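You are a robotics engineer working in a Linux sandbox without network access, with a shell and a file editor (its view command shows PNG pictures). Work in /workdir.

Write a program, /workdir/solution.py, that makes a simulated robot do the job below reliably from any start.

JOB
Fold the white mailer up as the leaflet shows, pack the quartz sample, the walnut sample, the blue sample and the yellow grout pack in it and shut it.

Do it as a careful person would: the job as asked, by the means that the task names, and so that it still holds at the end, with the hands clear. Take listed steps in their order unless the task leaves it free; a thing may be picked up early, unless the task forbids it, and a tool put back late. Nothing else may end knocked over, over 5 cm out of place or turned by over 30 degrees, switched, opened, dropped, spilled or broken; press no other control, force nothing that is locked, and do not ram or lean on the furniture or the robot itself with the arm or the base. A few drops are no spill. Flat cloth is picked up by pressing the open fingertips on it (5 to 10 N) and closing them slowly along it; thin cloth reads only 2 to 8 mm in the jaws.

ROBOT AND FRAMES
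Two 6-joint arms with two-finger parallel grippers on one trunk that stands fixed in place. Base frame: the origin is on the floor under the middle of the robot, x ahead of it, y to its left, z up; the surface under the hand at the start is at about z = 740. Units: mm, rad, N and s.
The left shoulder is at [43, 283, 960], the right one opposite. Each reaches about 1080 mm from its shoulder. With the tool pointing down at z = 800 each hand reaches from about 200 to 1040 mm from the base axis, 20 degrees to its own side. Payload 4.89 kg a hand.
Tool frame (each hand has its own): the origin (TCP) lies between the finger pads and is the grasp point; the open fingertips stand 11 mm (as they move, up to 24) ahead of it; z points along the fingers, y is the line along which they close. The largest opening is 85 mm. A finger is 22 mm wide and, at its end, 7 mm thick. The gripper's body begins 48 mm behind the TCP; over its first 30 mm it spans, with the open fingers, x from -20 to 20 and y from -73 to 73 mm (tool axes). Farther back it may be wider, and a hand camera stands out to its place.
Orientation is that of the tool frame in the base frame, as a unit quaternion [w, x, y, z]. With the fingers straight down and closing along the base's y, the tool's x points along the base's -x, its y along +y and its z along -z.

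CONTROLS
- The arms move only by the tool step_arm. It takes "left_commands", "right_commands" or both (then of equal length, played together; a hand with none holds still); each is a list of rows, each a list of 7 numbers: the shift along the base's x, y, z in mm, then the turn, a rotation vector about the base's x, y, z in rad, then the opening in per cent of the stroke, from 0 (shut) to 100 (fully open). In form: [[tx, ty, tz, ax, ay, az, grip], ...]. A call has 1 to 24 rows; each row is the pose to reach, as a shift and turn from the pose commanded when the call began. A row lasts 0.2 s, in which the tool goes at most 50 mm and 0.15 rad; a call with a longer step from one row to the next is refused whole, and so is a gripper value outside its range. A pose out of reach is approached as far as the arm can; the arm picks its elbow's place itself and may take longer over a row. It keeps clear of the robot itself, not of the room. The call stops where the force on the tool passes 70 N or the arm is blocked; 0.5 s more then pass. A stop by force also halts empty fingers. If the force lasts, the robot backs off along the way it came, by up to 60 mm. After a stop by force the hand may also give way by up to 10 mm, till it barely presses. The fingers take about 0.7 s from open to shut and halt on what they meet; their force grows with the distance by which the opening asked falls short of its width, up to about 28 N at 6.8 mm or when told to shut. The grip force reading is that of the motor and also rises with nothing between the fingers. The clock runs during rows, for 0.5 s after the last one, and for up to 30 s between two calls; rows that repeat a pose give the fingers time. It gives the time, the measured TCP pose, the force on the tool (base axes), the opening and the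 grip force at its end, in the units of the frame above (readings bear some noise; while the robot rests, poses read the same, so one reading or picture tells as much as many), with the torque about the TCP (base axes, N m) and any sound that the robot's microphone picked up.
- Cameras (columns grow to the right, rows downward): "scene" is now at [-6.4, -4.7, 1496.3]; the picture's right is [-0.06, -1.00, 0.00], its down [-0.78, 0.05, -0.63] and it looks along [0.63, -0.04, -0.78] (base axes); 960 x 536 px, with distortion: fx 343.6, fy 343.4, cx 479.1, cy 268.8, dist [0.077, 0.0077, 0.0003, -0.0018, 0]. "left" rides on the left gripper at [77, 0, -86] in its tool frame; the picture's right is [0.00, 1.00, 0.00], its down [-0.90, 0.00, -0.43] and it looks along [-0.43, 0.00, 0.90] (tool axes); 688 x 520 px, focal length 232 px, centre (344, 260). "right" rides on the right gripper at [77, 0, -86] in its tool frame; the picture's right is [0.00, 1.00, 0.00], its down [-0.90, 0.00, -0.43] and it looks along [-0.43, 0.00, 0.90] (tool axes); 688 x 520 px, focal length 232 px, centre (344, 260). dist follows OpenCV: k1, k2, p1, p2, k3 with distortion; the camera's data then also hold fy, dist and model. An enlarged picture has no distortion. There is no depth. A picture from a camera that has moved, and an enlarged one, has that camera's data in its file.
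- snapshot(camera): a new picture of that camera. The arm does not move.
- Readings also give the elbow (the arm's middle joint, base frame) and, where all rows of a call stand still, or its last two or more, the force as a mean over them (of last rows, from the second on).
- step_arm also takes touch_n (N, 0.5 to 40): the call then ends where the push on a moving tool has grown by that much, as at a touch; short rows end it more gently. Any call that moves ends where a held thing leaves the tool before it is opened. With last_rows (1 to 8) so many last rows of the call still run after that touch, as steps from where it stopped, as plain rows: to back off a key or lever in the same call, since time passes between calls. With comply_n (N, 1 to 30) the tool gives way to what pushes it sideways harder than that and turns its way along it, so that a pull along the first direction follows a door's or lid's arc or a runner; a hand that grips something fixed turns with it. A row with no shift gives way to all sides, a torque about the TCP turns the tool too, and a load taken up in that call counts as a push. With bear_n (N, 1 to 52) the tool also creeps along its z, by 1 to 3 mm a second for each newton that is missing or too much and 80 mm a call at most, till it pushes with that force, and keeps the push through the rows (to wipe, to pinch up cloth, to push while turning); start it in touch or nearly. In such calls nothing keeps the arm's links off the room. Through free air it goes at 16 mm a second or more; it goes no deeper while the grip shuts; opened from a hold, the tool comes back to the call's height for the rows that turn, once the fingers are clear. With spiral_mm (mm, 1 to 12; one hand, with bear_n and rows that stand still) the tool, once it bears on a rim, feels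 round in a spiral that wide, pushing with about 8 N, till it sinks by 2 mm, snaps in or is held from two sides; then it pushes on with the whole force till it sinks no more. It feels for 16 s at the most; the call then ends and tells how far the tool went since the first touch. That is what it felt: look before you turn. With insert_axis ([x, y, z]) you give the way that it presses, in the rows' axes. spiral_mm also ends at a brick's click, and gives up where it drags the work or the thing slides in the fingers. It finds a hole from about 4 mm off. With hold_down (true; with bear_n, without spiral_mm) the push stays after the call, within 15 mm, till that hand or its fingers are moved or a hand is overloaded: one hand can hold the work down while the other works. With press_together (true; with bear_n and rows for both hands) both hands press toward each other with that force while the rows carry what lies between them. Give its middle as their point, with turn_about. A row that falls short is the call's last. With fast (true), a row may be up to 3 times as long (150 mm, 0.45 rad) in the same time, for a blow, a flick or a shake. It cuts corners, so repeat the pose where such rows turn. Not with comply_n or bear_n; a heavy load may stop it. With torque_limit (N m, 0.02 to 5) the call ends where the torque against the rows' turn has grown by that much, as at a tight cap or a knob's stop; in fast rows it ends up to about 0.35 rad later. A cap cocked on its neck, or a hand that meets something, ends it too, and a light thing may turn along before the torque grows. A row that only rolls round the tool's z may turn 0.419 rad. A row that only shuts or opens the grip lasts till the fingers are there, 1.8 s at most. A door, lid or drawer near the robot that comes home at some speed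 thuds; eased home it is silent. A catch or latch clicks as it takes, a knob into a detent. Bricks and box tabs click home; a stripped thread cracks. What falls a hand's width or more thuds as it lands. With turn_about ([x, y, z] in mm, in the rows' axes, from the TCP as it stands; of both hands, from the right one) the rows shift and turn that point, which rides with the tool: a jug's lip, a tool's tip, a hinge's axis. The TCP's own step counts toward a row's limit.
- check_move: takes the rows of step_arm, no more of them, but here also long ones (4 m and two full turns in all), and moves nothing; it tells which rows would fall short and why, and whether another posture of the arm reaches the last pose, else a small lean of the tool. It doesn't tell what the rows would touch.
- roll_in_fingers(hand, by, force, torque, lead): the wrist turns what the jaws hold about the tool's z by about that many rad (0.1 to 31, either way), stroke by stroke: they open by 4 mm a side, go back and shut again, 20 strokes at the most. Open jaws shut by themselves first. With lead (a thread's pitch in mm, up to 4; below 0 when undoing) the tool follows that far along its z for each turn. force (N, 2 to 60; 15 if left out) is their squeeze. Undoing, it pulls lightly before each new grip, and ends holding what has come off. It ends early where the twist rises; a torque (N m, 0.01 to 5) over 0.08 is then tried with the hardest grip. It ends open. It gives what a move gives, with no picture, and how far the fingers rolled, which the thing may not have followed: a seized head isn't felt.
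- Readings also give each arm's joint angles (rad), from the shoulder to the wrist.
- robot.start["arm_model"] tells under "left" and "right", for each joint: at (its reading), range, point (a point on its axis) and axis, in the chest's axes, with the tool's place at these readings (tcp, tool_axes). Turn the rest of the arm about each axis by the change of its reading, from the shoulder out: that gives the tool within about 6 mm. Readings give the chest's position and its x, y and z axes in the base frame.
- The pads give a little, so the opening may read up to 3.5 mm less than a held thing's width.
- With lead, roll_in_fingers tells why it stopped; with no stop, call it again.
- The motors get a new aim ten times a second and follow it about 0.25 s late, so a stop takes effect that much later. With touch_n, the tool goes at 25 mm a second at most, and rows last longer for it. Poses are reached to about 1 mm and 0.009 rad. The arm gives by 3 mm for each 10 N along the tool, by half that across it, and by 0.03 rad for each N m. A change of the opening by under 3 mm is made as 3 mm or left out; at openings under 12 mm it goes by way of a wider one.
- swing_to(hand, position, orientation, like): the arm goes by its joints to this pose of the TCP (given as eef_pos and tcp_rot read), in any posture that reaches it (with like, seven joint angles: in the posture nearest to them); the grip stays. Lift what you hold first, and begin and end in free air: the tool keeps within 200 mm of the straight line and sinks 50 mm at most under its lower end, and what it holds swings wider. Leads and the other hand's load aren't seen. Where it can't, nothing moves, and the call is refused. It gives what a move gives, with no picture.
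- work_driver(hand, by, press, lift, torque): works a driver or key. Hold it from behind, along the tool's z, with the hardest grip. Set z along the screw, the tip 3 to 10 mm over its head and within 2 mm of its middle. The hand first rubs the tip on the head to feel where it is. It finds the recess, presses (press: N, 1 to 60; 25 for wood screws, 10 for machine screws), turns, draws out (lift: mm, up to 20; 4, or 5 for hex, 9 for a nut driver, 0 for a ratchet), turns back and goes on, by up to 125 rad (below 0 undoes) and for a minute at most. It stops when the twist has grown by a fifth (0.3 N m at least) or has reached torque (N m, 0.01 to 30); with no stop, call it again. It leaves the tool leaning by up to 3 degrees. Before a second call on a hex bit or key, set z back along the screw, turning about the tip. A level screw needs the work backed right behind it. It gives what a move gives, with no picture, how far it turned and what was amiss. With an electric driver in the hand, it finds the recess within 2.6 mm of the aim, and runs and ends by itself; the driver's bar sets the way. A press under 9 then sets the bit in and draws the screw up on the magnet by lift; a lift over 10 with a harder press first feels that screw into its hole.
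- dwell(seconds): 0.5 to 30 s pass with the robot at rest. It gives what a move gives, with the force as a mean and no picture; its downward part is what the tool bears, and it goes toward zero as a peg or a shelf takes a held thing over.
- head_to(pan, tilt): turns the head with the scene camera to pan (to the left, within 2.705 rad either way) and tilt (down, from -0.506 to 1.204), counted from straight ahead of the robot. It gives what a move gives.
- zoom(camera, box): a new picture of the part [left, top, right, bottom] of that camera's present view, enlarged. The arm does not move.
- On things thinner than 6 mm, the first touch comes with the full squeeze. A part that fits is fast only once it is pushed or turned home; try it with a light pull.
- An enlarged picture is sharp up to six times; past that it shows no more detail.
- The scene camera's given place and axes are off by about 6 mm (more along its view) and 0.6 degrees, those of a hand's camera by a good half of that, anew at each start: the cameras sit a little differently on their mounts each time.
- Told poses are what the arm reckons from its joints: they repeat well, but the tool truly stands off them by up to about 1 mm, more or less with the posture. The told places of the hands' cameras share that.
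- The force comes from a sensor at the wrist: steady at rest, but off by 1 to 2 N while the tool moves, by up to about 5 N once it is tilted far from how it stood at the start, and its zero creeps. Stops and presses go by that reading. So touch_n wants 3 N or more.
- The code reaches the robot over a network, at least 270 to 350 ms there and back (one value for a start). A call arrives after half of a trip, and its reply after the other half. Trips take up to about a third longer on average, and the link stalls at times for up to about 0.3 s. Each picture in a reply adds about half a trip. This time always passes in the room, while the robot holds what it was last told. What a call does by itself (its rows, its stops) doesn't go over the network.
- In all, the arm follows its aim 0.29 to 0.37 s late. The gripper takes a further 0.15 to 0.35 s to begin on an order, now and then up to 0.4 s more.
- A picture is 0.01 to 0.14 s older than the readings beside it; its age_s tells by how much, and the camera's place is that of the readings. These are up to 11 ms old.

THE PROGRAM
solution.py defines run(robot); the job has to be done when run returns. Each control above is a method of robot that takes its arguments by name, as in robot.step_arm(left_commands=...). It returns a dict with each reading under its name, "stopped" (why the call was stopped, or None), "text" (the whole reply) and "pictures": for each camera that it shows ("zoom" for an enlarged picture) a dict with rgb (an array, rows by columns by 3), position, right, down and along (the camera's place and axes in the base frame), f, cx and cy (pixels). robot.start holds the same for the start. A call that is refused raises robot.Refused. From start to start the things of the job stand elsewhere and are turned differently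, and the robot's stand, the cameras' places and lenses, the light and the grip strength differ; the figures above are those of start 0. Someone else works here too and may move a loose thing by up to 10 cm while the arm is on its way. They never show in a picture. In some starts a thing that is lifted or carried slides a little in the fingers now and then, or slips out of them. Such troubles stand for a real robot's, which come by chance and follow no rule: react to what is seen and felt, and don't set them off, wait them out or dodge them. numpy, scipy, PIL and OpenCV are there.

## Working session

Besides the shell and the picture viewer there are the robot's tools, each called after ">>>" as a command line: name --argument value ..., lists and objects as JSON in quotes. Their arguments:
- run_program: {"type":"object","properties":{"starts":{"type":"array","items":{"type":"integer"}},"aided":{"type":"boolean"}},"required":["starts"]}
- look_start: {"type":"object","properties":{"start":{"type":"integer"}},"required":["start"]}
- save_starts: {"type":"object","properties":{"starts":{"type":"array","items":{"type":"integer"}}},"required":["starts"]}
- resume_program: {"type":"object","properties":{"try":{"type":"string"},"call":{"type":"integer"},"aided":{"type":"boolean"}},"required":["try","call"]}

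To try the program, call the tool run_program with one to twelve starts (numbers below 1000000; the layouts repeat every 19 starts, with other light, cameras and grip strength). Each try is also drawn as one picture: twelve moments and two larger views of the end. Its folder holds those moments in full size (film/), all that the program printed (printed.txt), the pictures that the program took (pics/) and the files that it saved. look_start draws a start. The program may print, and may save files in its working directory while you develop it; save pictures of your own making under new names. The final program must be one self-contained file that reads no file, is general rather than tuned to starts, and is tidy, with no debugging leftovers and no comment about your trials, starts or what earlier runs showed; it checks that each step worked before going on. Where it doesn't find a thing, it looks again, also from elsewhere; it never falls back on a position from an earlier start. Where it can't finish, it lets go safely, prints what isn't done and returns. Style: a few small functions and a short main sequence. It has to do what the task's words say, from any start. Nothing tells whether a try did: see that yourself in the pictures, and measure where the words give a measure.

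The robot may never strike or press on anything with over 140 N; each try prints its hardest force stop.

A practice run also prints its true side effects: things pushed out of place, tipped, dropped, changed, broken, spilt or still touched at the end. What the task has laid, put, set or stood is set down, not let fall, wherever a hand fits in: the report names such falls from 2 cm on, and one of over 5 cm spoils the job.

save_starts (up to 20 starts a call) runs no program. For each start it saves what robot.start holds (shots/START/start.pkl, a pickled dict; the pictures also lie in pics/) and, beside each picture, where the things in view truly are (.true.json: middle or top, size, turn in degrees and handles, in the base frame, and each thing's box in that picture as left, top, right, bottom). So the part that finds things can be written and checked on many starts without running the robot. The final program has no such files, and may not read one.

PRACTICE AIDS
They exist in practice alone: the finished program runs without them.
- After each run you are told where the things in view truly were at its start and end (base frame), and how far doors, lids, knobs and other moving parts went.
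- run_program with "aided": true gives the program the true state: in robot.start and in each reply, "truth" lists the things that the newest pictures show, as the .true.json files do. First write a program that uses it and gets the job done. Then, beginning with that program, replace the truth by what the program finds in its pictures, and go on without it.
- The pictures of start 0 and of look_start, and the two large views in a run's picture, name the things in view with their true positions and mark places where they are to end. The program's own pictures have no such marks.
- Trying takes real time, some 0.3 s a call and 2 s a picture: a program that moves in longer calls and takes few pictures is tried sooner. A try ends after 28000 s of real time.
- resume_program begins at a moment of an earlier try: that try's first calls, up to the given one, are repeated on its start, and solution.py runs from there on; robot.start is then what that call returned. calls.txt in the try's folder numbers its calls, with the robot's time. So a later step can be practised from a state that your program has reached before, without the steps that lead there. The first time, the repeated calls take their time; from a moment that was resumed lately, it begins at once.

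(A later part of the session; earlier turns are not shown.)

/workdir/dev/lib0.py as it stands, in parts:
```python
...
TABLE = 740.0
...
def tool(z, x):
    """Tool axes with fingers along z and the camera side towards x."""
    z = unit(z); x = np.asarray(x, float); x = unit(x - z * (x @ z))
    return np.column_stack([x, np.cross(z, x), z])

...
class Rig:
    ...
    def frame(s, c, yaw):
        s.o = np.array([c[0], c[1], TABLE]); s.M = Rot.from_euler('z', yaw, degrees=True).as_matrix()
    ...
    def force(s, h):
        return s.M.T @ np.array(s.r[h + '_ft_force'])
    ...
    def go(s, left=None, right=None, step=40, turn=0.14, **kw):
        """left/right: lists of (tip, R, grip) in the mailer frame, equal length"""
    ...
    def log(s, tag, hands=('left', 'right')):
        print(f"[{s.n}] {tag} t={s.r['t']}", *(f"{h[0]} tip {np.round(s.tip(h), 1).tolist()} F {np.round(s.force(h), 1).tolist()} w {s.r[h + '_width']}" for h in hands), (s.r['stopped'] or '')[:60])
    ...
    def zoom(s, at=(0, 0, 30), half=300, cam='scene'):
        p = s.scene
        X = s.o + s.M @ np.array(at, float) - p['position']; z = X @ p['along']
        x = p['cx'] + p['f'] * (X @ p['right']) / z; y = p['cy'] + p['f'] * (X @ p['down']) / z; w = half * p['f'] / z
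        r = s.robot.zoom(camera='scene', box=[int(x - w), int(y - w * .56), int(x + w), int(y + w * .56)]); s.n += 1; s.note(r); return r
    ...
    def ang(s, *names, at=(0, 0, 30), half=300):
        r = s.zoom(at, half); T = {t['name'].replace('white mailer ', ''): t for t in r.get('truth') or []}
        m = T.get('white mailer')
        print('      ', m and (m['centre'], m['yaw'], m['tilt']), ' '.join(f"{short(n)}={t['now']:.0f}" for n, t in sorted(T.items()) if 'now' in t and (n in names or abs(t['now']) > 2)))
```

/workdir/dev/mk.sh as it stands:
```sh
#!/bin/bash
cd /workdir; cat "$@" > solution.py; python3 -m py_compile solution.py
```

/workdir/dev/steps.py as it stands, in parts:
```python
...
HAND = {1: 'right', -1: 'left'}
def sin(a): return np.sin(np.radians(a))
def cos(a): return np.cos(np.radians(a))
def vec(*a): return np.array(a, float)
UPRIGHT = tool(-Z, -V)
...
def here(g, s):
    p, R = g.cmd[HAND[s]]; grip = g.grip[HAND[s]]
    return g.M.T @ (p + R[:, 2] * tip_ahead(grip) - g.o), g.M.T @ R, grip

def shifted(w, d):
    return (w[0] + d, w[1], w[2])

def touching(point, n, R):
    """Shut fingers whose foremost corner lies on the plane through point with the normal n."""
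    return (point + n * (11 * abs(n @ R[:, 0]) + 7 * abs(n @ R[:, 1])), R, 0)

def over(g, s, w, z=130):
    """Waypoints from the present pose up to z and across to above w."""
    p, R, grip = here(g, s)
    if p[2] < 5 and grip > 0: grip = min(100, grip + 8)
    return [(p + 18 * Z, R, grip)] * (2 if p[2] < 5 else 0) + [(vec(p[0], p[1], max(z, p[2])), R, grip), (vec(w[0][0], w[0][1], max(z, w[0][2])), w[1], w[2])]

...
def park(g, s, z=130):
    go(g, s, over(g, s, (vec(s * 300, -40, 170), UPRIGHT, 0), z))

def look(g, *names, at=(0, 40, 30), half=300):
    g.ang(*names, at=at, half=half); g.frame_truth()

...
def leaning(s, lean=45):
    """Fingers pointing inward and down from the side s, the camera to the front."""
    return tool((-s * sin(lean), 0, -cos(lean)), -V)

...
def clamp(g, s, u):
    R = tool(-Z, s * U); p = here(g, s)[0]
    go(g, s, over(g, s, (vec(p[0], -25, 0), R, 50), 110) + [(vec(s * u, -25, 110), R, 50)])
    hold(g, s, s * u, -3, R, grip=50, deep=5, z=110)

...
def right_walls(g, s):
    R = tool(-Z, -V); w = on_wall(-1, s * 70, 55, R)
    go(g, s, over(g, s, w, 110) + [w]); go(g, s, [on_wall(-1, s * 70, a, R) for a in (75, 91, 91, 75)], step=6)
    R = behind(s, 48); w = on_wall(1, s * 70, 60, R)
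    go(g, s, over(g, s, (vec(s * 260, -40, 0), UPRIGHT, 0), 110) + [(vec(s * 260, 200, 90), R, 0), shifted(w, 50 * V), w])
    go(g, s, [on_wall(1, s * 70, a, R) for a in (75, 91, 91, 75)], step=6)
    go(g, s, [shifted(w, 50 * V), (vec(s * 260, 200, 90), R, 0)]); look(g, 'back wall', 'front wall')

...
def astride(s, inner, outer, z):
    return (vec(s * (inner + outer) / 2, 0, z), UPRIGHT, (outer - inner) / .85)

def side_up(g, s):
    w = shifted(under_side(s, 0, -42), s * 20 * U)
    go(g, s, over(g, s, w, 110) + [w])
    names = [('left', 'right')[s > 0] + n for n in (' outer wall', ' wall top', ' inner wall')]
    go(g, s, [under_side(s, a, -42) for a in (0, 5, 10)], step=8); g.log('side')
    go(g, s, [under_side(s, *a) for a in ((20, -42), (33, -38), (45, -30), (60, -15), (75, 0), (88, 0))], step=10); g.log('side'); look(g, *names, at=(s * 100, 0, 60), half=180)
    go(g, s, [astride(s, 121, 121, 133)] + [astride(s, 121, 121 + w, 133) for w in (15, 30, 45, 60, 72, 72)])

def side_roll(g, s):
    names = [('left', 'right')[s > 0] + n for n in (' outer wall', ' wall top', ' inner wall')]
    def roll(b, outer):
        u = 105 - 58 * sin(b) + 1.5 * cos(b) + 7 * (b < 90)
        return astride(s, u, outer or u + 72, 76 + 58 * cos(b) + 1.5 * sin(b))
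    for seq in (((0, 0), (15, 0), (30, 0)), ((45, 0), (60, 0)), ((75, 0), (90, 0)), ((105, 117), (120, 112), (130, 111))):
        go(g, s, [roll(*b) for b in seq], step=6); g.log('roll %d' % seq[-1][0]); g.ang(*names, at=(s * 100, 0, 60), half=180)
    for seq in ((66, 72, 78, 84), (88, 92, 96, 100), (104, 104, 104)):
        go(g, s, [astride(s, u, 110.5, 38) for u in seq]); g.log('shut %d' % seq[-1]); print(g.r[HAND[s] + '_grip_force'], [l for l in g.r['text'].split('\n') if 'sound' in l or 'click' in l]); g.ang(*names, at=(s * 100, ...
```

>>> resume_program --try "028_start18" --call 87 --aided true

```text
start 18: the program ran to its end; ended at 323 s after 32 calls; force stops 0; side effects: wj mailer is still touched; wj mailer left side is still touched; wj mailer left inner is still touched; picture: runs/029_start18/film.png
truly, at the start (base frame, mm): white mailer middle [591.0, 89.0, 741.0], turned -84.0 degrees; quartz sample middle [485.0, 438.0, 750.0], turned -131.0 degrees; white mailer inside top [595.0, 90.0, 743.0], turned -84.0 degrees; walnut sample middle [628.0, 419.0, 749.0], turned -26.0 degrees; blue sample middle [503.0, -355.0, 749.0], turned -10.0 degrees; yellow grout pack middle [637.0, -313.0, 749.0], turned -66.0 degrees; white mailer right inner wall middle [615.0, -133.0, 741.0], turned to 0.0 degrees (shut 90.0, open 0.0); white mailer right wall top middle [611.0, -94.0, 741.0], turned to 0.0 degrees (shut 90.0, open 0.0); white mailer left inner wall middle [567.0, 312.0, 741.0], turned to 0.0 degrees (shut 90.0, open 0.0); white mailer left back ear middle [678.0, 235.0, 741.0], turned to 0.0 degrees (shut 90.0, open 0.0); white mailer left wall top middle [571.0, 273.0, 741.0], turned to 0.0 degrees (shut 90.0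, open 0.0); white mailer right outer wall middle [606.0, -55.0, 741.0], turned to -0.0 degrees (shut 90.0, open 0.0); white mailer left lid wing middle [782.0, 235.0, 741.0], turned to 0.0 degrees (shut 90.0, open 0.0); white mailer left outer wall middle [575.0, 234.0, 741.0], turned to -0.0 degrees (shut 90.0, open 0.0); white mailer right back ear middle [707.0, -34.0, 741.0], turned to 0.0 degrees (shut 90.0, open 0.0); white mailer right front ear middle [504.0, -56.0, 741.0], turned to -0.0 degrees (shut 90.0, open 0.0)
truly, at the end (base frame, mm): white mailer middle [415.0, -6.0, 741.0], turned -91.0 degrees; quartz sample middle [485.0, 438.0, 750.0], turned -131.0 degrees; white mailer inside top [419.0, -6.0, 743.0], turned -91.0 degrees; walnut sample middle [628.0, 419.0, 749.0], turned -26.0 degrees; blue sample middle [503.0, -355.0, 749.0], turned -10.0 degrees; yellow grout pack middle [637.0, -313.0, 749.0], turned -66.0 degrees; white mailer left wall top middle [418.0, 101.0, 818.0], turned to 18.6 degrees (shut 90.0, open 0.0); white mailer left inner wall middle [417.0, 71.0, 800.0], turned to 108.3 degrees (shut 90.0, open 0.0); white mailer left outer wall middle [418.0, 102.0, 778.0], turned to 89.6 degrees (shut 90.0, open 0.0); white mailer right front ear middle [374.0, -111.0, 779.0], turned to 87.8 degrees (shut 90.0, open 0.0); white mailer left front ear middle [379.0, 100.0, 779.0], turned to 89.6 degrees (shut 90.0, open 0.0); white mailer left back ear middle [465.0, 98.0, 784.0], turned to 89.4 degrees (shut 90.0, open 0.0); white mailer right back ear middle [460.0, -115.0, 783.0], turned to 85.1 degrees (shut 90.0, open 0.0); white mailer right outer wall middle [412.0, -151.0, 742.0], turned to 0.1 degrees (shut 90.0, open 0.0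); white mailer front wall middle [346.0, -5.0, 778.0], turned to 86.0 degrees (shut 90.0, open 0.0); white mailer left lid wing middle [497.0, 100.0, 882.0], turned to 65.6 degrees (shut 90.0, open 0.0)
truly, parts that move: white mailer right inner wall turns from 90 (shut) to 0 (open) degrees: 0 at the start, 0 to 0 on the way, -0 at the end; white mailer right wall top turns from 90 (shut) to 0 (open) degrees: 0 at the start, 0 to 0.1 on the way, 0.1 at the end; white mailer left inner wall turns from 90 (shut) to 0 (open) degrees: 0 at the start, 0 to 108.3 on the way, 108.3 at the end; white mailer left back ear turns from 90 (shut) to 0 (open) degrees: 0 at the start, -28.9 to 143 on the way, 89.4 at the end; white mailer left wall top turns from 90 (shut) to 0 (open) degrees: 0 at the start, -0.3 to 41.3 on the way, 18.6 at the end; white mailer right outer wall turns from 90 (shut) to 0 (open) degrees: -0 at the start, -0 to 0.2 on the way, 0.1 at the end; white mailer left lid wing turns from 90 (shut) to 0 (open) degrees: 0 at the start, -0.1 to 120.2 on the way, 65.6 at the end; white mailer left outer wall turns from 90 (shut) to 0 (open) degrees: -0 at the start, -0 to 90.4 on the way, 89.6 at the end
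   SHORT right [-1.2 -0.5 -7.4]
[4] hold t=263.3 r tip [70.1, -2.5, 3.1] F [3.5, -3.1, 20.5] w 44.3 
       ([412.0, -9.0, 741.0], -90.0, 0) back=86 front=86 Lfe=88 Rbe=85 Rfe=88
       ([413.0, -9.0, 741.0], -91.0, 0) back=87 front=86 Lfe=88 Rbe=85 Rfe=88
CALL 12
[14] side t=291.8 l tip [-256.0, -45.2, 8.4] F [-2.5, -0.9, -0.4] w 0.0 r tip [69.8, -1.7, 3.0] F [2.6, -1.8, 19.8] w 43.9 
[15] side t=297.3 l tip [-121.5, 0.1, 130.8] F [-3.9, -0.5, 0.0] w 0.0 r tip [69.8, -1.7, 3.0] F [2.6, -1.7, 20.1] w 43.9 
       ([414.0, -9.0, 741.0], -91.0, 0) back=75 front=86 Linner=5 Lwing=78 Louter=83 Ltop=5 Rbe=85 Rfe=88
[18] roll 30 t=303.9 l tip [-121.0, 0.3, 127.2] F [-3.5, -0.7, 0.0] w 72.7 r tip [69.7, -2.5, 2.9] F [2.5, -1.7, 20.0] w 43.9 
       ([414.0, -9.0, 741.0], -91.0, 0) back=74 front=86 Lbe=92 Linner=12 Lwing=120 Louter=90 Ltop=14 Rbe=85 Rfe=88
[20] roll 60 t=306.6 l tip [-98.6, 0.2, 106.6] F [-1.8, -0.5, 2.0] w 72.7 r tip [69.7, -2.6, 2.9] F [2.6, -1.8, 20.2] w 43.9 
       ([414.0, -9.0, 741.0], -91.0, 0) front=86 Lbe=96 Lfe=91 Linner=14 Lwing=66 Louter=90 Ltop=41 Rbe=85 Rfe=88
[22] roll 90 t=309.4 l tip [-82.9, 0.4, 78.6] F [-0.5, 0.8, 2.9] w 74.2 r tip [69.7, -2.5, 2.9] F [2.4, -1.8, 20.4] w 43.9 
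       ([414.0, -9.0, 741.0], -91.0, 0) front=86 Lbe=96 Lfe=91 Linner=47 Lwing=66 Louter=90 Ltop=40 Rbe=85 Rfe=88
[24] roll 130 t=312.5 l tip [-81.1, 0.5, 55.1] F [6.1, -7.5, 34.1] w 62.6 r tip [69.7, -2.8, 2.9] F [1.7, -1.4, 19.1] w 43.9 
       ([414.0, -9.0, 741.0], -91.0, 0) back=71 front=86 Lbe=90 Lfe=90 Linner=102 Louter=90 Ltop=12 Rbe=85 Rfe=88
   STOP 26 stopped in row 4 (left hand): the held thing left the tool; the commanded pose is now the measured one
[27] shut 84 t=317.2 l tip [-90.6, 1.8, 59.0] F [3.0, -9.2, 58.6] w 42.1 r tip [68.2, -2.7, 2.6] F [-0.7, 0.7, 20.3] w 44.3 
33.5 []
       ([415.0, -7.0, 741.0], -91.0, 0) front=86 Lbe=90 Lfe=90 Linner=106 Lwing=66 Louter=90 Ltop=14 Rbe=85 Rfe=88
[29] shut 100 t=319.6 l tip [-91.4, 1.8, 56.8] F [29.8, -7.1, 45.9] w 41.0 r tip [68.2, -2.7, 2.6] F [-1.8, 0.8, 20.8] w 44.3 
34.0 []
       ([415.0, -7.0, 741.0], -91.0, 0) front=86 Lbe=89 Lfe=90 Linner=107 Lwing=66 Louter=90 Ltop=16 Rbe=85 Rfe=88
[31] shut 104 t=321.8 l tip [-92.5, 1.7, 54.6] F [31.6, -5.3, 42.3] w 40.0 r tip [67.4, -2.5, 2.9] F [-4.3, 0.8, 20.5] w 44.3 
33.5 []
       ([415.0, -6.0, 741.0], -91.0, 0) front=86 Lbe=89 Lfe=90 Linner=108 Lwing=66 Louter=90 Ltop=18 Rbe=85 Rfe=88
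```

```bash
cd /workdir; cat > dev/e8.py <<'EOF'

def run(robot):
    g = Rig(robot); g.frame((412, -9), -90); g.edge = 395
    clamp(g, 1, 70); look(g); go(g, -1, [(vec(-260, -40, 110), UPRIGHT, 0)]); right_walls(g, -1)
    print('CALL', g.n)
    side_up(g, -1); side_roll(g, -1)
EOF
dev/mk.sh dev/lib0.py dev/steps.py dev/e8.py
```

```text
(no output)
```

>>> resume_program --try "028_start18" --call 87 --aided true

```text
start 18: the program ran to its end; ended at 323 s after 32 calls; force stops 0; side effects: wj mailer is still touched; wj mailer left side is still touched; wj mailer left inner is still touched; picture: runs/030_start18/film.png
truly, at the start (base frame, mm): white mailer middle [591.0, 89.0, 741.0], turned -84.0 degrees; quartz sample middle [485.0, 438.0, 750.0], turned -131.0 degrees; white mailer inside top [595.0, 90.0, 743.0], turned -84.0 degrees; walnut sample middle [628.0, 419.0, 749.0], turned -26.0 degrees; blue sample middle [503.0, -355.0, 749.0], turned -10.0 degrees; yellow grout pack middle [637.0, -313.0, 749.0], turned -66.0 degrees; white mailer right inner wall middle [615.0, -133.0, 741.0], turned to 0.0 degrees (shut 90.0, open 0.0); white mailer right wall top middle [611.0, -94.0, 741.0], turned to 0.0 degrees (shut 90.0, open 0.0); white mailer left inner wall middle [567.0, 312.0, 741.0], turned to 0.0 degrees (shut 90.0, open 0.0); white mailer left back ear middle [678.0, 235.0, 741.0], turned to 0.0 degrees (shut 90.0, open 0.0); white mailer left wall top middle [571.0, 273.0, 741.0], turned to 0.0 degrees (shut 90.0, open 0.0); white mailer right outer wall middle [606.0, -55.0, 741.0], turned to -0.0 degrees (shut 90.0, open 0.0); white mailer left lid wing middle [782.0, 235.0, 741.0], turned to 0.0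 degrees (shut 90.0, open 0.0); white mailer left outer wall middle [575.0, 234.0, 741.0], turned to -0.0 degrees (shut 90.0, open 0.0); white mailer right back ear middle [707.0, -34.0, 741.0], turned to 0.0 degrees (shut 90.0, open 0.0); white mailer right front ear middle [504.0, -56.0, 741.0], turned to -0.0 degrees (shut 90.0, open 0.0)
truly, at the end (base frame, mm): white mailer middle [413.0, -7.0, 741.0], turned -90.0 degrees; quartz sample middle [485.0, 438.0, 750.0], turned -131.0 degrees; white mailer inside top [417.0, -7.0, 743.0], turned -90.0 degrees; walnut sample middle [628.0, 419.0, 749.0], turned -26.0 degrees; blue sample middle [503.0, -355.0, 749.0], turned -10.0 degrees; yellow grout pack middle [637.0, -313.0, 749.0], turned -66.0 degrees; white mailer left wall top middle [414.0, 99.0, 815.0], turned to 85.7 degrees (shut 90.0, open 0.0); white mailer left inner wall middle [413.0, 87.0, 780.0], turned to 81.1 degrees (shut 90.0, open 0.0); white mailer left outer wall middle [414.0, 102.0, 778.0], turned to 89.1 degrees (shut 90.0, open 0.0); white mailer left front ear middle [375.0, 99.0, 779.0], turned to 89.5 degrees (shut 90.0, open 0.0); white mailer left back ear middle [453.0, 98.0, 779.0], turned to 89.5 degrees (shut 90.0, open 0.0); white mailer right front ear middle [373.0, -112.0, 779.0], turned to 87.9 degrees (shut 90.0, open 0.0); white mailer right back ear middle [451.0, -114.0, 779.0], turned to 85.1 degrees (shut 90.0, open 0.0); white mailer right outer wall middle [412.0, -152.0, 742.0], turned to 0.0 degrees (shut 90.0, open 0.0); white mailer front wall middle [344.0, -6.0, 778.0], turned to 86.2 degrees (shut 90.0, open 0.0); white mailer back wall middle [482.0, -7.0, 778.0], turned to 85.8 degrees (shut 90.0, open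 0.0)
truly, parts that move: white mailer right inner wall turns from 90 (shut) to 0 (open) degrees: 0 at the start, 0 to 0 on the way, -0 at the end; white mailer right wall top turns from 90 (shut) to 0 (open) degrees: 0 at the start, 0 to 0.1 on the way, 0.1 at the end; white mailer left inner wall turns from 90 (shut) to 0 (open) degrees: 0 at the start, 0 to 81.1 on the way, 81.1 at the end; white mailer left back ear turns from 90 (shut) to 0 (open) degrees: 0 at the start, 0 to 90 on the way, 89.5 at the end; white mailer left wall top turns from 90 (shut) to 0 (open) degrees: 0 at the start, -0.2 to 95.7 on the way, 85.7 at the end; white mailer right outer wall turns from 90 (shut) to 0 (open) degrees: -0 at the start, -0 to -0 on the way, 0 at the end; white mailer left lid wing turns from 90 (shut) to 0 (open) degrees: 0 at the start, -0.1 to 0 on the way, -0.1 at the end; white mailer left outer wall turns from 90 (shut) to 0 (open) degrees: -0 at the start, -0 to 90.3 on the way, 89.1 at the end
   SHORT right [-1.2 -0.5 -7.4]
[4] hold t=263.3 r tip [70.1, -2.5, 3.1] F [3.5, -3.1, 20.5] w 44.3 
       ([412.0, -9.0, 741.0], -90.0, 0) back=86 front=86 Lfe=88 Rbe=85 Rfe=88
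       ([412.0, -9.0, 741.0], -90.0, 0) back=86 front=86 Lfe=88 Rbe=85 Rfe=88
CALL 13
[15] side t=294.0 l tip [-255.9, -45.0, 8.6] F [-2.9, -0.5, -0.6] w 0.0 r tip [69.8, -2.3, 3.0] F [3.1, -2.1, 20.5] w 43.9 
[16] side t=299.4 l tip [-121.8, 0.4, 130.7] F [-3.1, -0.6, -0.4] w 0.0 r tip [69.8, -2.2, 3.0] F [2.6, -2.5, 20.3] w 43.9 
       ([412.0, -9.0, 741.0], -90.0, 0) back=84 front=86 Lbe=88 Linner=6 Louter=81 Ltop=7 Rbe=85 Rfe=88
[19] roll 30 t=305.9 l tip [-120.4, 0.1, 126.4] F [-2.0, 0.5, 0.2] w 72.0 r tip [69.8, -2.2, 3.0] F [2.5, -2.0, 20.4] w 43.9 
       ([412.0, -9.0, 741.0], -90.0, 0) back=84 front=86 Lbe=90 Lfe=90 Linner=14 Louter=90 Ltop=19 Rbe=85 Rfe=88
[21] roll 60 t=308.7 l tip [-98.6, 0.3, 106.6] F [-1.7, 0.3, 2.0] w 72.0 r tip [69.8, -2.2, 3.0] F [2.6, -2.0, 20.2] w 43.9 
       ([412.0, -9.0, 741.0], -90.0, 0) back=84 front=86 Lbe=90 Lfe=90 Linner=14 Louter=90 Ltop=46 Rbe=85 Rfe=88
[23] roll 90 t=311.4 l tip [-82.8, 0.5, 77.3] F [-0.9, -0.2, 1.4] w 72.0 r tip [69.8, -2.2, 3.0] F [2.3, -2.3, 20.2] w 43.9 
       ([412.0, -9.0, 741.0], -90.0, 0) back=84 front=86 Lbe=90 Lfe=90 Linner=11 Louter=90 Ltop=78 Rbe=85 Rfe=88
[25] roll 130 t=314.5 l tip [-85.0, 0.5, 40.4] F [0.6, 0.1, 2.9] w 51.5 r tip [69.7, -2.2, 3.0] F [2.4, -1.9, 20.0] w 43.9 
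       ([412.0, -9.0, 741.0], -90.0, 0) back=85 front=86 Lbe=90 Lfe=90 Linner=38 Louter=90 Ltop=91 Rbe=85 Rfe=88
[27] shut 84 t=316.8 l tip [-96.8, 0.2, 38.0] F [1.3, -0.9, 1.9] w 26.6 r tip [69.7, -2.2, 3.0] F [2.5, -1.9, 19.8] w 43.9 
1.7 []
       ([412.0, -9.0, 741.0], -90.0, 0) back=85 front=86 Lbe=90 Lfe=90 Linner=58 Louter=90 Ltop=96 Rbe=85 Rfe=88
[29] shut 100 t=319.9 l tip [-102.2, 0.4, 37.7] F [8.2, 0.1, 0.3] w 19.1 r tip [68.8, -2.0, 2.8] F [-0.5, -0.9, 20.0] w 43.9 
26.3 []
       ([413.0, -7.0, 741.0], -90.0, 0) back=86 front=86 Lbe=90 Lfe=90 Linner=73 Louter=89 Ltop=91 Rbe=85 Rfe=88
[31] shut 104 t=322.1 l tip [-103.5, 0.7, 38.3] F [9.9, -0.6, 0.0] w 18.4 r tip [68.4, -2.0, 2.8] F [-3.6, -1.6, 19.2] w 43.9 
22.9 []
       ([413.0, -7.0, 741.0], -90.0, 0) back=86 front=86 Lbe=90 Lfe=90 Linner=80 Louter=89 Ltop=86 Rbe=85 Rfe=88
```

```bash
cd /workdir; tail -3 runs/030_start18/calls.txt; cat > dev/e9.py <<'EOF'

def run(robot):
    g = Rig(robot); g.frame((413, -7), -90); g.edge = 395; s = -1
    names = ['left' + n for n in (' outer wall', ' wall top', ' inner wall')]
    def say(tag):
        g.log(tag, ['left']); print(g.r['left_grip_force'], [l for l in g.r['text'].split('\n') if 'sound' in l or 'click' in l]); g.ang(*names, at=(s * 100, 0, 60), half=180)
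    go(g, s, [astride(s, 80, 112, 38)] * 2); say('open')
    for z in (26, 18, 12):
        go(g, s, [astride(s, 75, 112, z)] * 2, step=5); say('down')
        go(g, s, [astride(s, u, 110.5, z) for u in (80, 85, 90, 95, 100, 100)] + [astride(s, 104.5, 104.5, z)] * 3); say('shut')
EOF
dev/mk.sh dev/lib0.py dev/steps.py dev/e9.py
```

```text
117 320.3 s zoom
118 322.1 s step_arm
119 322.4 s zoom
```

>>> resume_program --try "030_start18" --call 118 --aided true

```text
start 18: the program ran to its end; ended at 343 s after 15 calls; force stops 0; side effects: wj mailer is still touched; wj mailer left side is still touched; wj mailer left inner is still touched; picture: runs/031_start18/film.png
truly, at the start (base frame, mm): white mailer middle [591.0, 89.0, 741.0], turned -84.0 degrees; quartz sample middle [485.0, 438.0, 750.0], turned -131.0 degrees; white mailer inside top [595.0, 90.0, 743.0], turned -84.0 degrees; walnut sample middle [628.0, 419.0, 749.0], turned -26.0 degrees; blue sample middle [503.0, -355.0, 749.0], turned -10.0 degrees; yellow grout pack middle [637.0, -313.0, 749.0], turned -66.0 degrees; white mailer right inner wall middle [615.0, -133.0, 741.0], turned to 0.0 degrees (shut 90.0, open 0.0); white mailer right wall top middle [611.0, -94.0, 741.0], turned to 0.0 degrees (shut 90.0, open 0.0); white mailer left inner wall middle [567.0, 312.0, 741.0], turned to 0.0 degrees (shut 90.0, open 0.0); white mailer left back ear middle [678.0, 235.0, 741.0], turned to 0.0 degrees (shut 90.0, open 0.0); white mailer left wall top middle [571.0, 273.0, 741.0], turned to 0.0 degrees (shut 90.0, open 0.0); white mailer right outer wall middle [606.0, -55.0, 741.0], turned to -0.0 degrees (shut 90.0, open 0.0); white mailer left lid wing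 middle [782.0, 235.0, 741.0], turned to 0.0 degrees (shut 90.0, open 0.0); white mailer left outer wall middle [575.0, 234.0, 741.0], turned to -0.0 degrees (shut 90.0, open 0.0); white mailer right back ear middle [707.0, -34.0, 741.0], turned to 0.0 degrees (shut 90.0, open 0.0); white mailer right front ear middle [504.0, -56.0, 741.0], turned to -0.0 degrees (shut 90.0, open 0.0)
truly, at the end (base frame, mm): white mailer middle [413.0, -8.0, 742.0], turned -90.0 degrees; quartz sample middle [485.0, 438.0, 750.0], turned -131.0 degrees; white mailer inside top [417.0, -8.0, 743.0], turned -90.0 degrees; walnut sample middle [628.0, 419.0, 749.0], turned -26.0 degrees; blue sample middle [503.0, -355.0, 749.0], turned -10.0 degrees; yellow grout pack middle [637.0, -313.0, 749.0], turned -66.0 degrees; white mailer left outer wall middle [414.0, 100.0, 778.0], turned to 89.8 degrees (shut 90.0, open 0.0); white mailer left inner wall middle [414.0, 94.0, 780.0], turned to 99.4 degrees (shut 90.0, open 0.0); white mailer left front ear middle [376.0, 97.0, 778.0], turned to 89.6 degrees (shut 90.0, open 0.0); white mailer left back ear middle [452.0, 97.0, 778.0], turned to 89.6 degrees (shut 90.0, open 0.0); white mailer left wall top middle [414.0, 97.0, 815.0], turned to 80.9 degrees (shut 90.0, open 0.0); white mailer right front ear middle [375.0, -114.0, 778.0], turned to 87.8 degrees (shut 90.0, open 0.0); white mailer right back ear middle [450.0, -116.0, 778.0], turned to 85.1 degrees (shut 90.0, open 0.0); white mailer right outer wall middle [412.0, -153.0, 742.0], turned to 0.0 degrees (shut 90.0, open 0.0); white mailer front wall middle [345.0, -8.0, 778.0], turned to 87.9 degrees (shut 90.0, open 0.0); white mailer back wall middle [481.0, -8.0,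 778.0], turned to 87.9 degrees (shut 90.0, open 0.0)
truly, parts that move: white mailer right inner wall turns from 90 (shut) to 0 (open) degrees: 0 at the start, 0 to 0 on the way, -0 at the end; white mailer right wall top turns from 90 (shut) to 0 (open) degrees: 0 at the start, 0 to 0.1 on the way, 0.1 at the end; white mailer left inner wall turns from 90 (shut) to 0 (open) degrees: 0 at the start, 0 to 109 on the way, 99.4 at the end; white mailer left back ear turns from 90 (shut) to 0 (open) degrees: 0 at the start, 0 to 90 on the way, 89.6 at the end; white mailer left wall top turns from 90 (shut) to 0 (open) degrees: 0 at the start, -0.2 to 95.7 on the way, 80.9 at the end; white mailer right outer wall turns from 90 (shut) to 0 (open) degrees: -0 at the start, -0 to -0 on the way, 0 at the end; white mailer left lid wing turns from 90 (shut) to 0 (open) degrees: 0 at the start, -0.1 to 0 on the way, -0.1 at the end; white mailer left outer wall turns from 90 (shut) to 0 (open) degrees: -0 at the start, -0 to 90.3 on the way, 89.8 at the end
[2] open t=324.1 l tip [-99.1, 0.1, 37.8] F [1.9, 0.3, 0.4] w 32.0 
1.2 []
       ([413.0, -7.0, 741.0], -90.0, 0) back=86 front=86 Lbe=89 Lfe=89 Linner=74 Louter=88 Ltop=80 Rbe=85 Rfe=88
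   SHORT left [-0.3  3.2 -0.3]
[4] down t=326.5 l tip [-97.0, -0.3, 25.7] F [0.6, -0.4, 1.3] w 37.1 
0.4 []
       ([413.0, -7.0, 741.0], -90.0, 0) back=86 front=86 Lbe=89 Lfe=89 Linner=70 Louter=89 Ltop=86 Rbe=85 Rfe=88
[6] shut t=330.0 l tip [-105.1, 0.1, 26.9] F [-2.8, -1.2, 5.4] w 9.7 
23.4 []
       ([413.0, -7.0, 741.0], -91.0, 0) back=86 front=86 Lbe=90 Lfe=90 Linner=109 Louter=90 Ltop=71 Rbe=85 Rfe=88
[8] down t=332.4 l tip [-93.5, 0.2, 17.5] F [0.0, 0.2, 0.0] w 36.4 
0.0 []
       ([413.0, -7.0, 741.0], -90.0, 0) back=86 front=86 Lbe=90 Lfe=90 Linner=102 Louter=90 Ltop=77 Rbe=85 Rfe=88
[10] shut t=336.4 l tip [-104.2, -0.3, 17.8] F [2.6, 0.3, 0.1] w 9.7 
34.2 ['heard: click, click']
       ([413.0, -8.0, 741.0], -90.0, 0) back=87 front=87 Lbe=90 Lfe=90 Linner=100 Louter=90 Ltop=80 Rbe=85 Rfe=88
[12] down t=338.8 l tip [-93.4, 0.1, 12.0] F [-1.5, -0.1, 1.5] w 37.1 
0.3 []
       ([413.0, -8.0, 741.0], -90.0, 0) back=88 front=88 Lbe=90 Lfe=90 Linner=99 Louter=90 Ltop=80 Rbe=85 Rfe=88
[14] shut t=342.5 l tip [-103.9, -0.5, 11.9] F [3.0, -0.6, 0.1] w 9.4 
33.2 []
       ([413.0, -8.0, 742.0], -90.0, 0) back=88 front=88 Lbe=90 Lfe=90 Linner=99 Louter=90 Ltop=81 Rbe=85 Rfe=88
```

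```bash
cd /workdir
python3 - <<'EOF'
s=open('dev/steps.py').read()
a=s.index("def side_roll(")
s=s[:a]+'''def side_roll(g, s):
    names = [('left', 'right')[s > 0] + n for n in (' outer wall', ' wall top', ' inner wall')]
    def roll(b, outer):
        u = 105 - 58 * sin(b) + 1.5 * cos(b) + 7 * (b < 90)
        return astride(s, u, outer or u + 72, 76 + 58 * cos(b) + 1.5 * sin(b))
    go(g, s, [roll(*b) for b in ((0, 0), (15, 0), (30, 0), (45, 0), (60, 0), (75, 0), (90, 0), (105, 117), (120, 112), (130, 111))], step=6); g.log('roll'); g.ang(*names, at=(s * 100, 0, 60), half=180)
    go(g, s, [astride(s, 64, 111, 26), astride(s, 70, 111, 16)], step=5)
    for k in range(3):
        go(g, s, [astride(s, u, 110.5, 16) for u in (75, 80, 85, 90, 95, 100, 100)] + [astride(s, 104.5, 104.5, 16)] * 3)
        g.log('shut'); print(g.r[HAND[s] + '_grip_force'], {k: v for k, v in g.r.items() if 'hear' in k or 'sound' in k}); heard = 'click' in g.r['text']; g.ang(*names, at=(s * 100, 0, 60), half=180)
        go(g, s, [astride(s, 72, 116, 16)] * 3)
        if heard: break
    go(g, s, [astride(s, 72, 116, 95)], step=20); g.ang(*names, at=(s * 100, 0, 60), half=180)

def seat(g, s):
    names = [('left', 'right')[s > 0] + n for n in (' outer wall', ' wall top', ' inner wall')]
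    R = UPRIGHT
    go(g, s, [(vec(s * 103, 0, 95), R, 0)] * 3 + [(vec(s * 103, 0, 82), R, 0)])
    go(g, s, [(vec(s * 103, 0, 68), R, 0)], step=4); g.robot.dwell(seconds=4); g.log('seat'); g.ang(*names, at=(s * 100, 0, 60), half=180)
    go(g, s, [(vec(s * 103, 0, 100), R, 0)], step=10); g.ang(*names, at=(s * 100, 0, 60), half=180)
'''
open('dev/steps.py','w').write(s)
EOF
cat > dev/e9.py <<'EOF'

def run(robot):
    g = Rig(robot); g.frame((413, -8), -90); g.edge = 395; s = -1
    go(g, s, [astride(s, 72, 116, 16)] * 3); go(g, s, [astride(s, 72, 116, 95)], step=20); seat(g, s)
    go(g, s, [(vec(-260, -30, 120), UPRIGHT, 0)])
    park(g, 1, 110); clamp(g, -1, 70); look(g)
    side_up(g, 1); side_roll(g, 1); seat(g, 1); park(g, 1, 110); park(g, -1, 110); look(g)
EOF
dev/mk.sh dev/lib0.py dev/steps.py dev/e9.py; tail -2 runs/031_start18/calls.txt
```

```text
132 342.5 s step_arm
133 342.8 s zoom
```

>>> resume_program --try "031_start18" --call 132 --aided true

```text
start 18: the program ran to its end; ended at 433 s after 41 calls; force stops 0; side effects: none; picture: runs/032_start18/film.png
truly, at the start (base frame, mm): white mailer middle [591.0, 89.0, 741.0], turned -84.0 degrees; quartz sample middle [485.0, 438.0, 750.0], turned -131.0 degrees; white mailer inside top [595.0, 90.0, 743.0], turned -84.0 degrees; walnut sample middle [628.0, 419.0, 749.0], turned -26.0 degrees; blue sample middle [503.0, -355.0, 749.0], turned -10.0 degrees; yellow grout pack middle [637.0, -313.0, 749.0], turned -66.0 degrees; white mailer right inner wall middle [615.0, -133.0, 741.0], turned to 0.0 degrees (shut 90.0, open 0.0); white mailer right wall top middle [611.0, -94.0, 741.0], turned to 0.0 degrees (shut 90.0, open 0.0); white mailer left inner wall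 middle [567.0, 312.0, 741.0], turned to 0.0 degrees (shut 90.0, open 0.0); white mailer left back ear middle [678.0, 235.0, 741.0], turned to 0.0 degrees (shut 90.0, open 0.0); white mailer left wall top middle [571.0, 273.0, 741.0], turned to 0.0 degrees (shut 90.0, open 0.0); white mailer right outer wall middle [606.0, -55.0, 741.0], turned to -0.0 degrees (shut 90.0, open 0.0); white mailer left lid wing middle [782.0, 235.0, 741.0], turned to 0.0 degrees (shut 90.0, open 0.0); white mailer left outer wall middle [575.0, 234.0, 741.0], turned to -0.0 degrees (shut 90.0, open 0.0); white mailer right back ear middle [707.0, -34.0, 741.0], turned to 0.0 degrees (shut 90.0, open 0.0); white mailer right front ear middle [504.0, -56.0, 741.0], turned to -0.0 degrees (shut 90.0, open 0.0)
truly, at the end (base frame, mm): white mailer middle [414.0, -8.0, 741.0], turned -90.0 degrees; quartz sample middle [485.0, 438.0, 750.0], turned -131.0 degrees; white mailer inside top [418.0, -8.0, 743.0], turned -90.0 degrees; walnut sample middle [628.0, 419.0, 749.0], turned -26.0 degrees; blue sample middle [503.0, -355.0, 749.0], turned -10.0 degrees; yellow grout pack middle [637.0, -313.0, 749.0], turned -66.0 degrees; white mailer right lid wing middle [483.0, -133.0, 880.0], turned to 0.0 degrees (shut 90.0, open 0.0); white mailer left lid wing middle [484.0, 116.0, 880.0], turned to -0.1 degrees (shut 90.0, open 0.0); white mailer right wall top middle [414.0, -113.0, 814.0], turned to 91.9 degrees (shut 90.0, open 0.0); white mailer left wall top middle [414.0, 97.0, 815.0], turned to 89.2 degrees (shut 90.0, open 0.0); white mailer right outer wall middle [414.0, -116.0, 778.0], turned to 89.6 degrees (shut 90.0, open 0.0); white mailer right front ear middle [377.0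, -113.0, 777.0], turned to 89.6 degrees (shut 90.0, open 0.0); white mailer left outer wall middle [414.0, 101.0, 778.0], turned to 89.6 degrees (shut 90.0, open 0.0); white mailer left front ear middle [378.0, 97.0, 777.0], turned to 89.6 degrees (shut 90.0, open 0.0); white mailer right inner wall middle [414.0, -109.0, 778.0], turned to 87.6 degrees (shut 90.0, open 0.0); white mailer left inner wall middle [414.0, 93.0, 779.0], turned to 90.3 degrees (shut 90.0, open 0.0)
truly, parts that move: white mailer right inner wall turns from 90 (shut) to 0 (open) degrees: 0 at the start, 0 to 108.2 on the way, 87.6 at the end; white mailer right wall top turns from 90 (shut) to 0 (open) degrees: 0 at the start, 0 to 99.4 on the way, 91.9 at the end; white mailer left inner wall turns from 90 (shut) to 0 (open) degrees: 0 at the start, 0 to 109 on the way, 90.3 at the end; white mailer left back ear turns from 90 (shut) to 0 (open) degrees: 0 at the start, 0 to 0 on the way, 0 at the end; white mailer left wall top turns from 90 (shut) to 0 (open) degrees: 0 at the start, 0 to 89.2 on the way, 89.2 at the end; white mailer right outer wall turns from 90 (shut) to 0 (open) degrees: -0 at the start, -0 to 90.3 on the way, 89.6 at the end; white mailer left lid wing turns from 90 (shut) to 0 (open) degrees: 0 at the start, -0.1 to 0 on the way, -0.1 at the end; white mailer left outer wall turns from 90 (shut) to 0 (open) degrees: -0 at the start, -0 to 90.1 on the way, 89.6 at the end
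[5] seat t=351.0 l tip [-102.4, 1.7, 75.5] F [0.2, -4.0, 20.5] w 0.0 r tip [70.4, -3.0, 2.6] F [0.1, -1.7, 19.4] w 43.9 
       ([413.0, -8.0, 741.0], -90.0, 0) back=88 front=88 Lfe=90 Linner=90 Louter=90 Ltop=89 Rbe=85 Rfe=88
       ([413.0, -8.0, 741.0], -90.0, 0) back=88 front=88 Lfe=90 Linner=90 Louter=90 Ltop=89 Rbe=85 Rfe=88
   SHORT right [-1.5 -1.1 -7. ]
[13] hold t=374.2 l tip [-70.4, -1.2, 2.8] F [-3.6, -2.7, 21.3] w 43.6 
       ([413.0, -8.0, 741.0], -90.0, 0) back=88 front=88 Lfe=90 Linner=90 Louter=90 Ltop=89 Rbe=85 Rfe=88
[16] side t=380.2 l tip [-70.3, -1.1, 2.8] F [-3.1, -2.7, 21.7] w 43.6 r tip [255.8, -44.8, 8.1] F [2.7, -0.1, -0.6] w 0.0 
[17] side t=385.7 l tip [-70.3, -1.1, 2.8] F [-3.1, -2.7, 21.2] w 43.6 r tip [121.3, 0.5, 130.8] F [2.1, -0.0, -0.9] w 0.0 
       ([413.0, -8.0, 741.0], -90.0, 0) back=88 front=88 Lfe=90 Linner=90 Louter=90 Ltop=89 Rinner=6 Router=82 Rtop=7
[21] roll t=397.0 l tip [-70.2, -1.0, 2.8] F [-2.7, -2.8, 21.8] w 43.6 r tip [84.8, -0.0, 40.8] F [0.4, -0.5, 2.7] w 51.1 
       ([413.0, -8.0, 741.0], -90.0, 0) front=88 Lfe=90 Linner=90 Louter=90 Ltop=89 Rbe=90 Rfe=90 Rinner=30 Router=89 Rtop=99
[24] shut t=403.3 l tip [-70.1, -0.9, 2.8] F [-2.4, -2.6, 21.3] w 43.6 r tip [105.5, 0.2, 17.0] F [1.9, -0.4, 5.2] w 9.4 
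23.3 {}
       ([414.0, -8.0, 741.0], -90.0, 0) front=88 Lfe=90 Linner=90 Louter=90 Ltop=89 Rbe=90 Rfe=90 Rinner=108 Router=90 Rtop=72
[27] shut t=409.4 l tip [-70.2, -0.9, 2.8] F [-2.7, -2.5, 21.2] w 43.6 r tip [105.2, -0.0, 15.6] F [0.8, -0.4, -0.3] w 9.7 
33.5 {'heard': 'click, click'}
       ([414.0, -8.0, 741.0], -90.0, 0) front=89 Lfe=90 Linner=90 Louter=90 Ltop=89 Rbe=90 Rfe=90 Rinner=100 Router=90 Rtop=81
       ([414.0, -8.0, 741.0], -90.0, 0) Lfe=90 Linner=90 Louter=90 Ltop=89 Rbe=90 Rfe=90 Rinner=98 Router=90 Rtop=81
[33] seat t=417.6 l tip [-70.4, -1.0, 2.8] F [-3.1, -2.6, 20.8] w 43.6 r tip [102.1, -0.0, 75.5] F [0.6, -4.6, 20.4] w 0.0 
       ([414.0, -8.0, 741.0], -90.0, 0) Lfe=90 Linner=90 Louter=90 Ltop=89 Rbe=90 Rfe=90 Rinner=88 Router=90 Rtop=92
       ([414.0, -8.0, 741.0], -90.0, 0) Lfe=90 Linner=90 Louter=90 Ltop=89 Rbe=90 Rfe=90 Rinner=88 Router=90 Rtop=92
       ([414.0, -8.0, 741.0], -90.0, 0) Lfe=90 Linner=90 Louter=90 Ltop=89 Rfe=90 Rinner=88 Router=90 Rtop=92
```

```bash
cd /workdir
tail -2 runs/032_start18/calls.txt; ls runs/032_start18/pics | tail -3; python3 -c "
from PIL import Image
im=Image.open('runs/032_start18/film.png'); print(im.size); im.crop((0,600,1280,1000)).save('pics/m.png')"
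```

```text
172 432.5 s step_arm
173 432.8 s zoom
212_zoom.png
215_zoom.json
215_zoom.png
(1280, 1000)
```

View /workdir/pics/m.png

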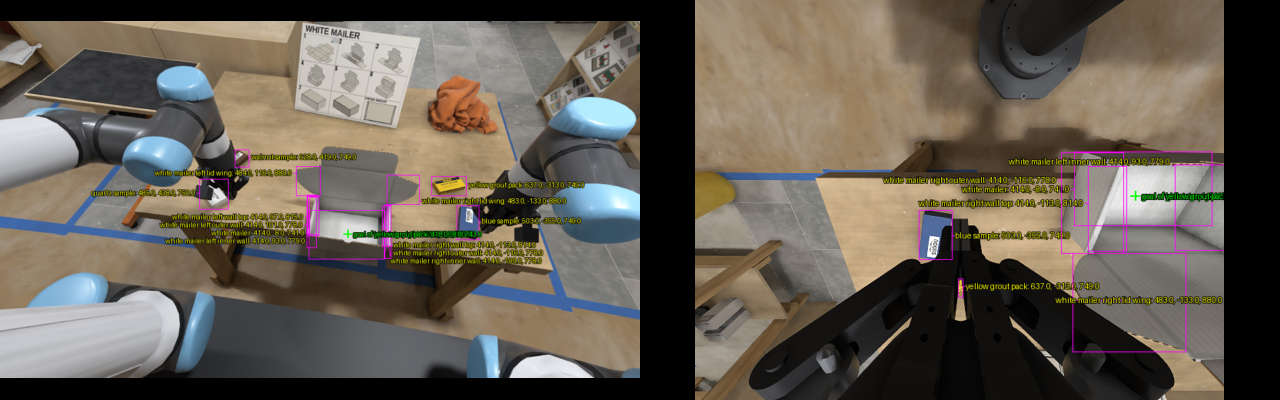

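```bash
cd /workdir; cat > dev/steps2.py <<'EOF'

def slide_box(g, s, centre):
    clamp(g, s, 0); w = here(g, s)
    shift = 1.1 * g.M.T @ (vec(*centre, TABLE) - g.o)
    go(g, s, [shifted(w, shift)], step=8); g.log('slid', [HAND[s]])
    g.frame(centre, -90); p, R, grip = here(g, s)
    go(g, s, over(g, s, (p, R, 58), 110) + [(vec(0, -30, 110), R, 58), (vec(s * 280, -30, 130), UPRIGHT, 0)]); look(g)

def pack(g, name, s, u, floor):
    g.zoom((s * 380, 0, 0), 250); t = g.truth[name]
    c = g.M.T @ (vec(*t['centre']) - g.o); a = np.radians(t['yaw']); ax = g.M.T @ vec(np.cos(a), np.sin(a), 0)
    if ax[1] > 0: ax = -ax
    def held(ax): return tool(-Z * cos(7) - ax * sin(7), ax)
    wide, tight = (t['size'][1] + 22) / .85, (t['size'][1] - 8) / .85
    w = (vec(c[0], c[1], 4.5), held(ax), wide); w = shifted(w, -1.0 * ax)
    go(g, s, over(g, s, w, 110) + [shifted(w, 30 * Z)]); go(g, s, [w], step=12); f0 = g.force(HAND[s])
    go(g, s, [(w[0], w[1], tight)] * 3)
    go(g, s, [(w[0] + 10 * Z, w[1], tight)], step=10); g.robot.dwell(seconds=.5); g.log('lifted ' + name, [HAND[s]]); print(f0, g.r[HAND[s] + '_grip_force'])
    R = held(-V)
    go(g, s, [(w[0] + 100 * Z, w[1], tight), (vec(s * 230, -12, 105), R, tight), (vec(u, -12, 105), R, tight), (vec(u, 5, 100), R, tight)], step=30)
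    go(g, s, [(vec(u, 5, floor + 14), R, tight)], step=15)
    go(g, s, [(vec(u, 5, floor - 2), R, tight)], step=3, touch_n=5); g.log('down', [HAND[s]])
    p = here(g, s)[0]; free = (t['size'][1] + 7) / .85
    go(g, s, [(p, R, free)] * 3)
    go(g, s, [(vec(u, 5, 100), R, free), (vec(u, -15, 110), R, free), (vec(s * 280, -30, 130), UPRIGHT, free)], step=25)
    look(g); print('      ', {k: g.truth[name][k] for k in ('centre', 'yaw', 'tilt')})

def on_tuck(s, lid, tuck, d=45):
    """The point on the tuck's middle plane d from its crease, its way out and its outer normal."""
    a, b = lid, lid + tuck
    out, n = vec(0, -sin(b), cos(b)), vec(0, cos(b), sin(b))
    return vec(s, 68, 74.5) + 128.4 * vec(0, -sin(a), cos(a)) + d * out, out, n

def grip_tuck(s, tuck, grip):
    p, out, n = on_tuck(s * 25, 0, tuck, 30)
    return (p, tool(-out, s * U), grip)

def wing(g, s, most=154):
    R = leaning(s, 55)
    def push(b, back=0):
        n = s * U * sin(b) + V * cos(b)
        return touching(vec(s * 97.3, 68, 150) + 45 * (s * U * cos(b) - V * sin(b)) + (1.5 + back) * n, n, R)
    w = push(0, 15)
    go(g, s, [(vec(s * 280, -30, 150), R, 0), (vec(s * 220, w[0][1], 150), R, 0), w])
    go(g, s, [push(b) for b in (0, 20, 40, 60, 80, 100, 120, 140, most)], step=8); g.robot.dwell(seconds=4); g.log('wing'); g.ang(at=(s * 60, 50, 150), half=150)
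    go(g, s, [push(b) for b in (135, 120, 100, 80, 65)] + [shifted(push(65), vec(s * 50, -20, 0)), (vec(s * 280, -30, 150), UPRIGHT, 0)], step=12); g.ang(at=(s * 60, 50, 150), half=150)

def take_tuck(g, s):
    w = grip_tuck(s, 0, 70)
    go(g, s, [(vec(s * 280, -30, 300), UPRIGHT, 70), shifted(w, 68 * Z), shifted(w, 4 * V)], step=30)
    go(g, s, [grip_tuck(s, 0, x) for x in (50, 30, 15, 0, 0, 0)]); g.log('tuck held', [HAND[s]])

def leave_tuck(g, s, tuck=0):
    w = grip_tuck(s, tuck, 35)
    go(g, s, [w] * 3 + [shifted(w, -70 * w[1][:, 2]), (vec(s * 280, -30, 300), UPRIGHT, 0), (vec(s * 280, -30, 150), UPRIGHT, 0)], step=30)

def flaps(g):
    take_tuck(g, -1); wing(g, 1); leave_tuck(g, -1); look(g)
    take_tuck(g, 1); wing(g, -1)
    go(g, 1, [grip_tuck(1, a, 0) for a in range(10, 101, 10)], step=25); g.robot.dwell(seconds=4); g.log('tuck', ['right']); g.ang(at=(0, 30, 150), half=200)
    go(g, 1, [grip_tuck(1, a, 0) for a in range(90, 59, -10)], step=25); leave_tuck(g, 1, 60); look(g, at=(0, 30, 150), half=200)

def shut_lid(g, s=1):
    R = tool((s * .5, -.5, -.707), -V); w = touching(vec(-s * 10, 68.5, 45), V, R)
    go(g, -s, [(vec(-s * 280, -30, 150), R, 0), (vec(-s * 220, 130, 100), R, 0), shifted(w, 30 * V), w])
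    def push(lid, tuck, back=0):
        p, out, n = on_tuck(-s * 10, lid, tuck, 42); lean = np.interp(lid + tuck, (55, 170), (-42, 22))
        R = tool((0, sin(lean), -cos(lean)), -V)
        return (p + (1.5 + back) * n + 11 * R[:, 0], R, 0)
    w = push(0, 55, 20)
    go(g, s, [(vec(s * 280, -30, 300), UPRIGHT, 0), (vec(w[0][0], w[0][1], 300), w[1], 0), w])
    for seq in (((0, 55), (2, 70), (6, 85)), ((12, 93), (20, 98), (30, 103)), ((40, 107), (50, 110), (56, 110)), ((62, 109), (67, 107))):
        go(g, s, [push(*a) for a in seq], step=8); g.log('lid'); g.ang(at=(0, 0, 100), half=200)
    w = push(67, 107, 25); go(g, s, [w], step=8); g.ang(at=(0, 0, 100), half=200)
    go(g, s, [(w[0] + 70 * Z, UPRIGHT, 0), (vec(0, -35, 165), UPRIGHT, 0)])
    go(g, s, [(vec(0, -35, 100), UPRIGHT, 0)], step=10); go(g, s, [(vec(0, -40, 73), UPRIGHT, 0)], step=4); print(g.r.get('heard')); g.robot.dwell(seconds=4); g.log('press'); g.ang(at=(0, 0, 100), half=200)
    go(g, s, [(vec(0, -40, 110), UPRIGHT, 0)], step=6); go(g, s, [(vec(s * 280, -30, 150), UPRIGHT, 0)])
    go(g, -s, [shifted(here(g, -s), vec(0, 30, 0)), (vec(-s * 280, 130, 150), R, 0)]); look(g, at=(0, 0, 100), half=200)
EOF
cat > dev/e10.py <<'EOF'

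def run(robot):
    g = Rig(robot); g.frame((414, -8), -90); g.edge = 395
    slide_box(g, 1, (560, 0))
    pack(g, 'quartz sample', -1, -32, 3); pack(g, 'walnut sample', -1, -32, 23)
    pack(g, 'blue sample', 1, 32, 3); pack(g, 'yellow grout pack', 1, 32, 21)
    print('CALL', g.n)
    flaps(g)
EOF
dev/mk.sh dev/lib0.py dev/steps.py dev/steps2.py dev/e10.py
```

```text
(no output)
```

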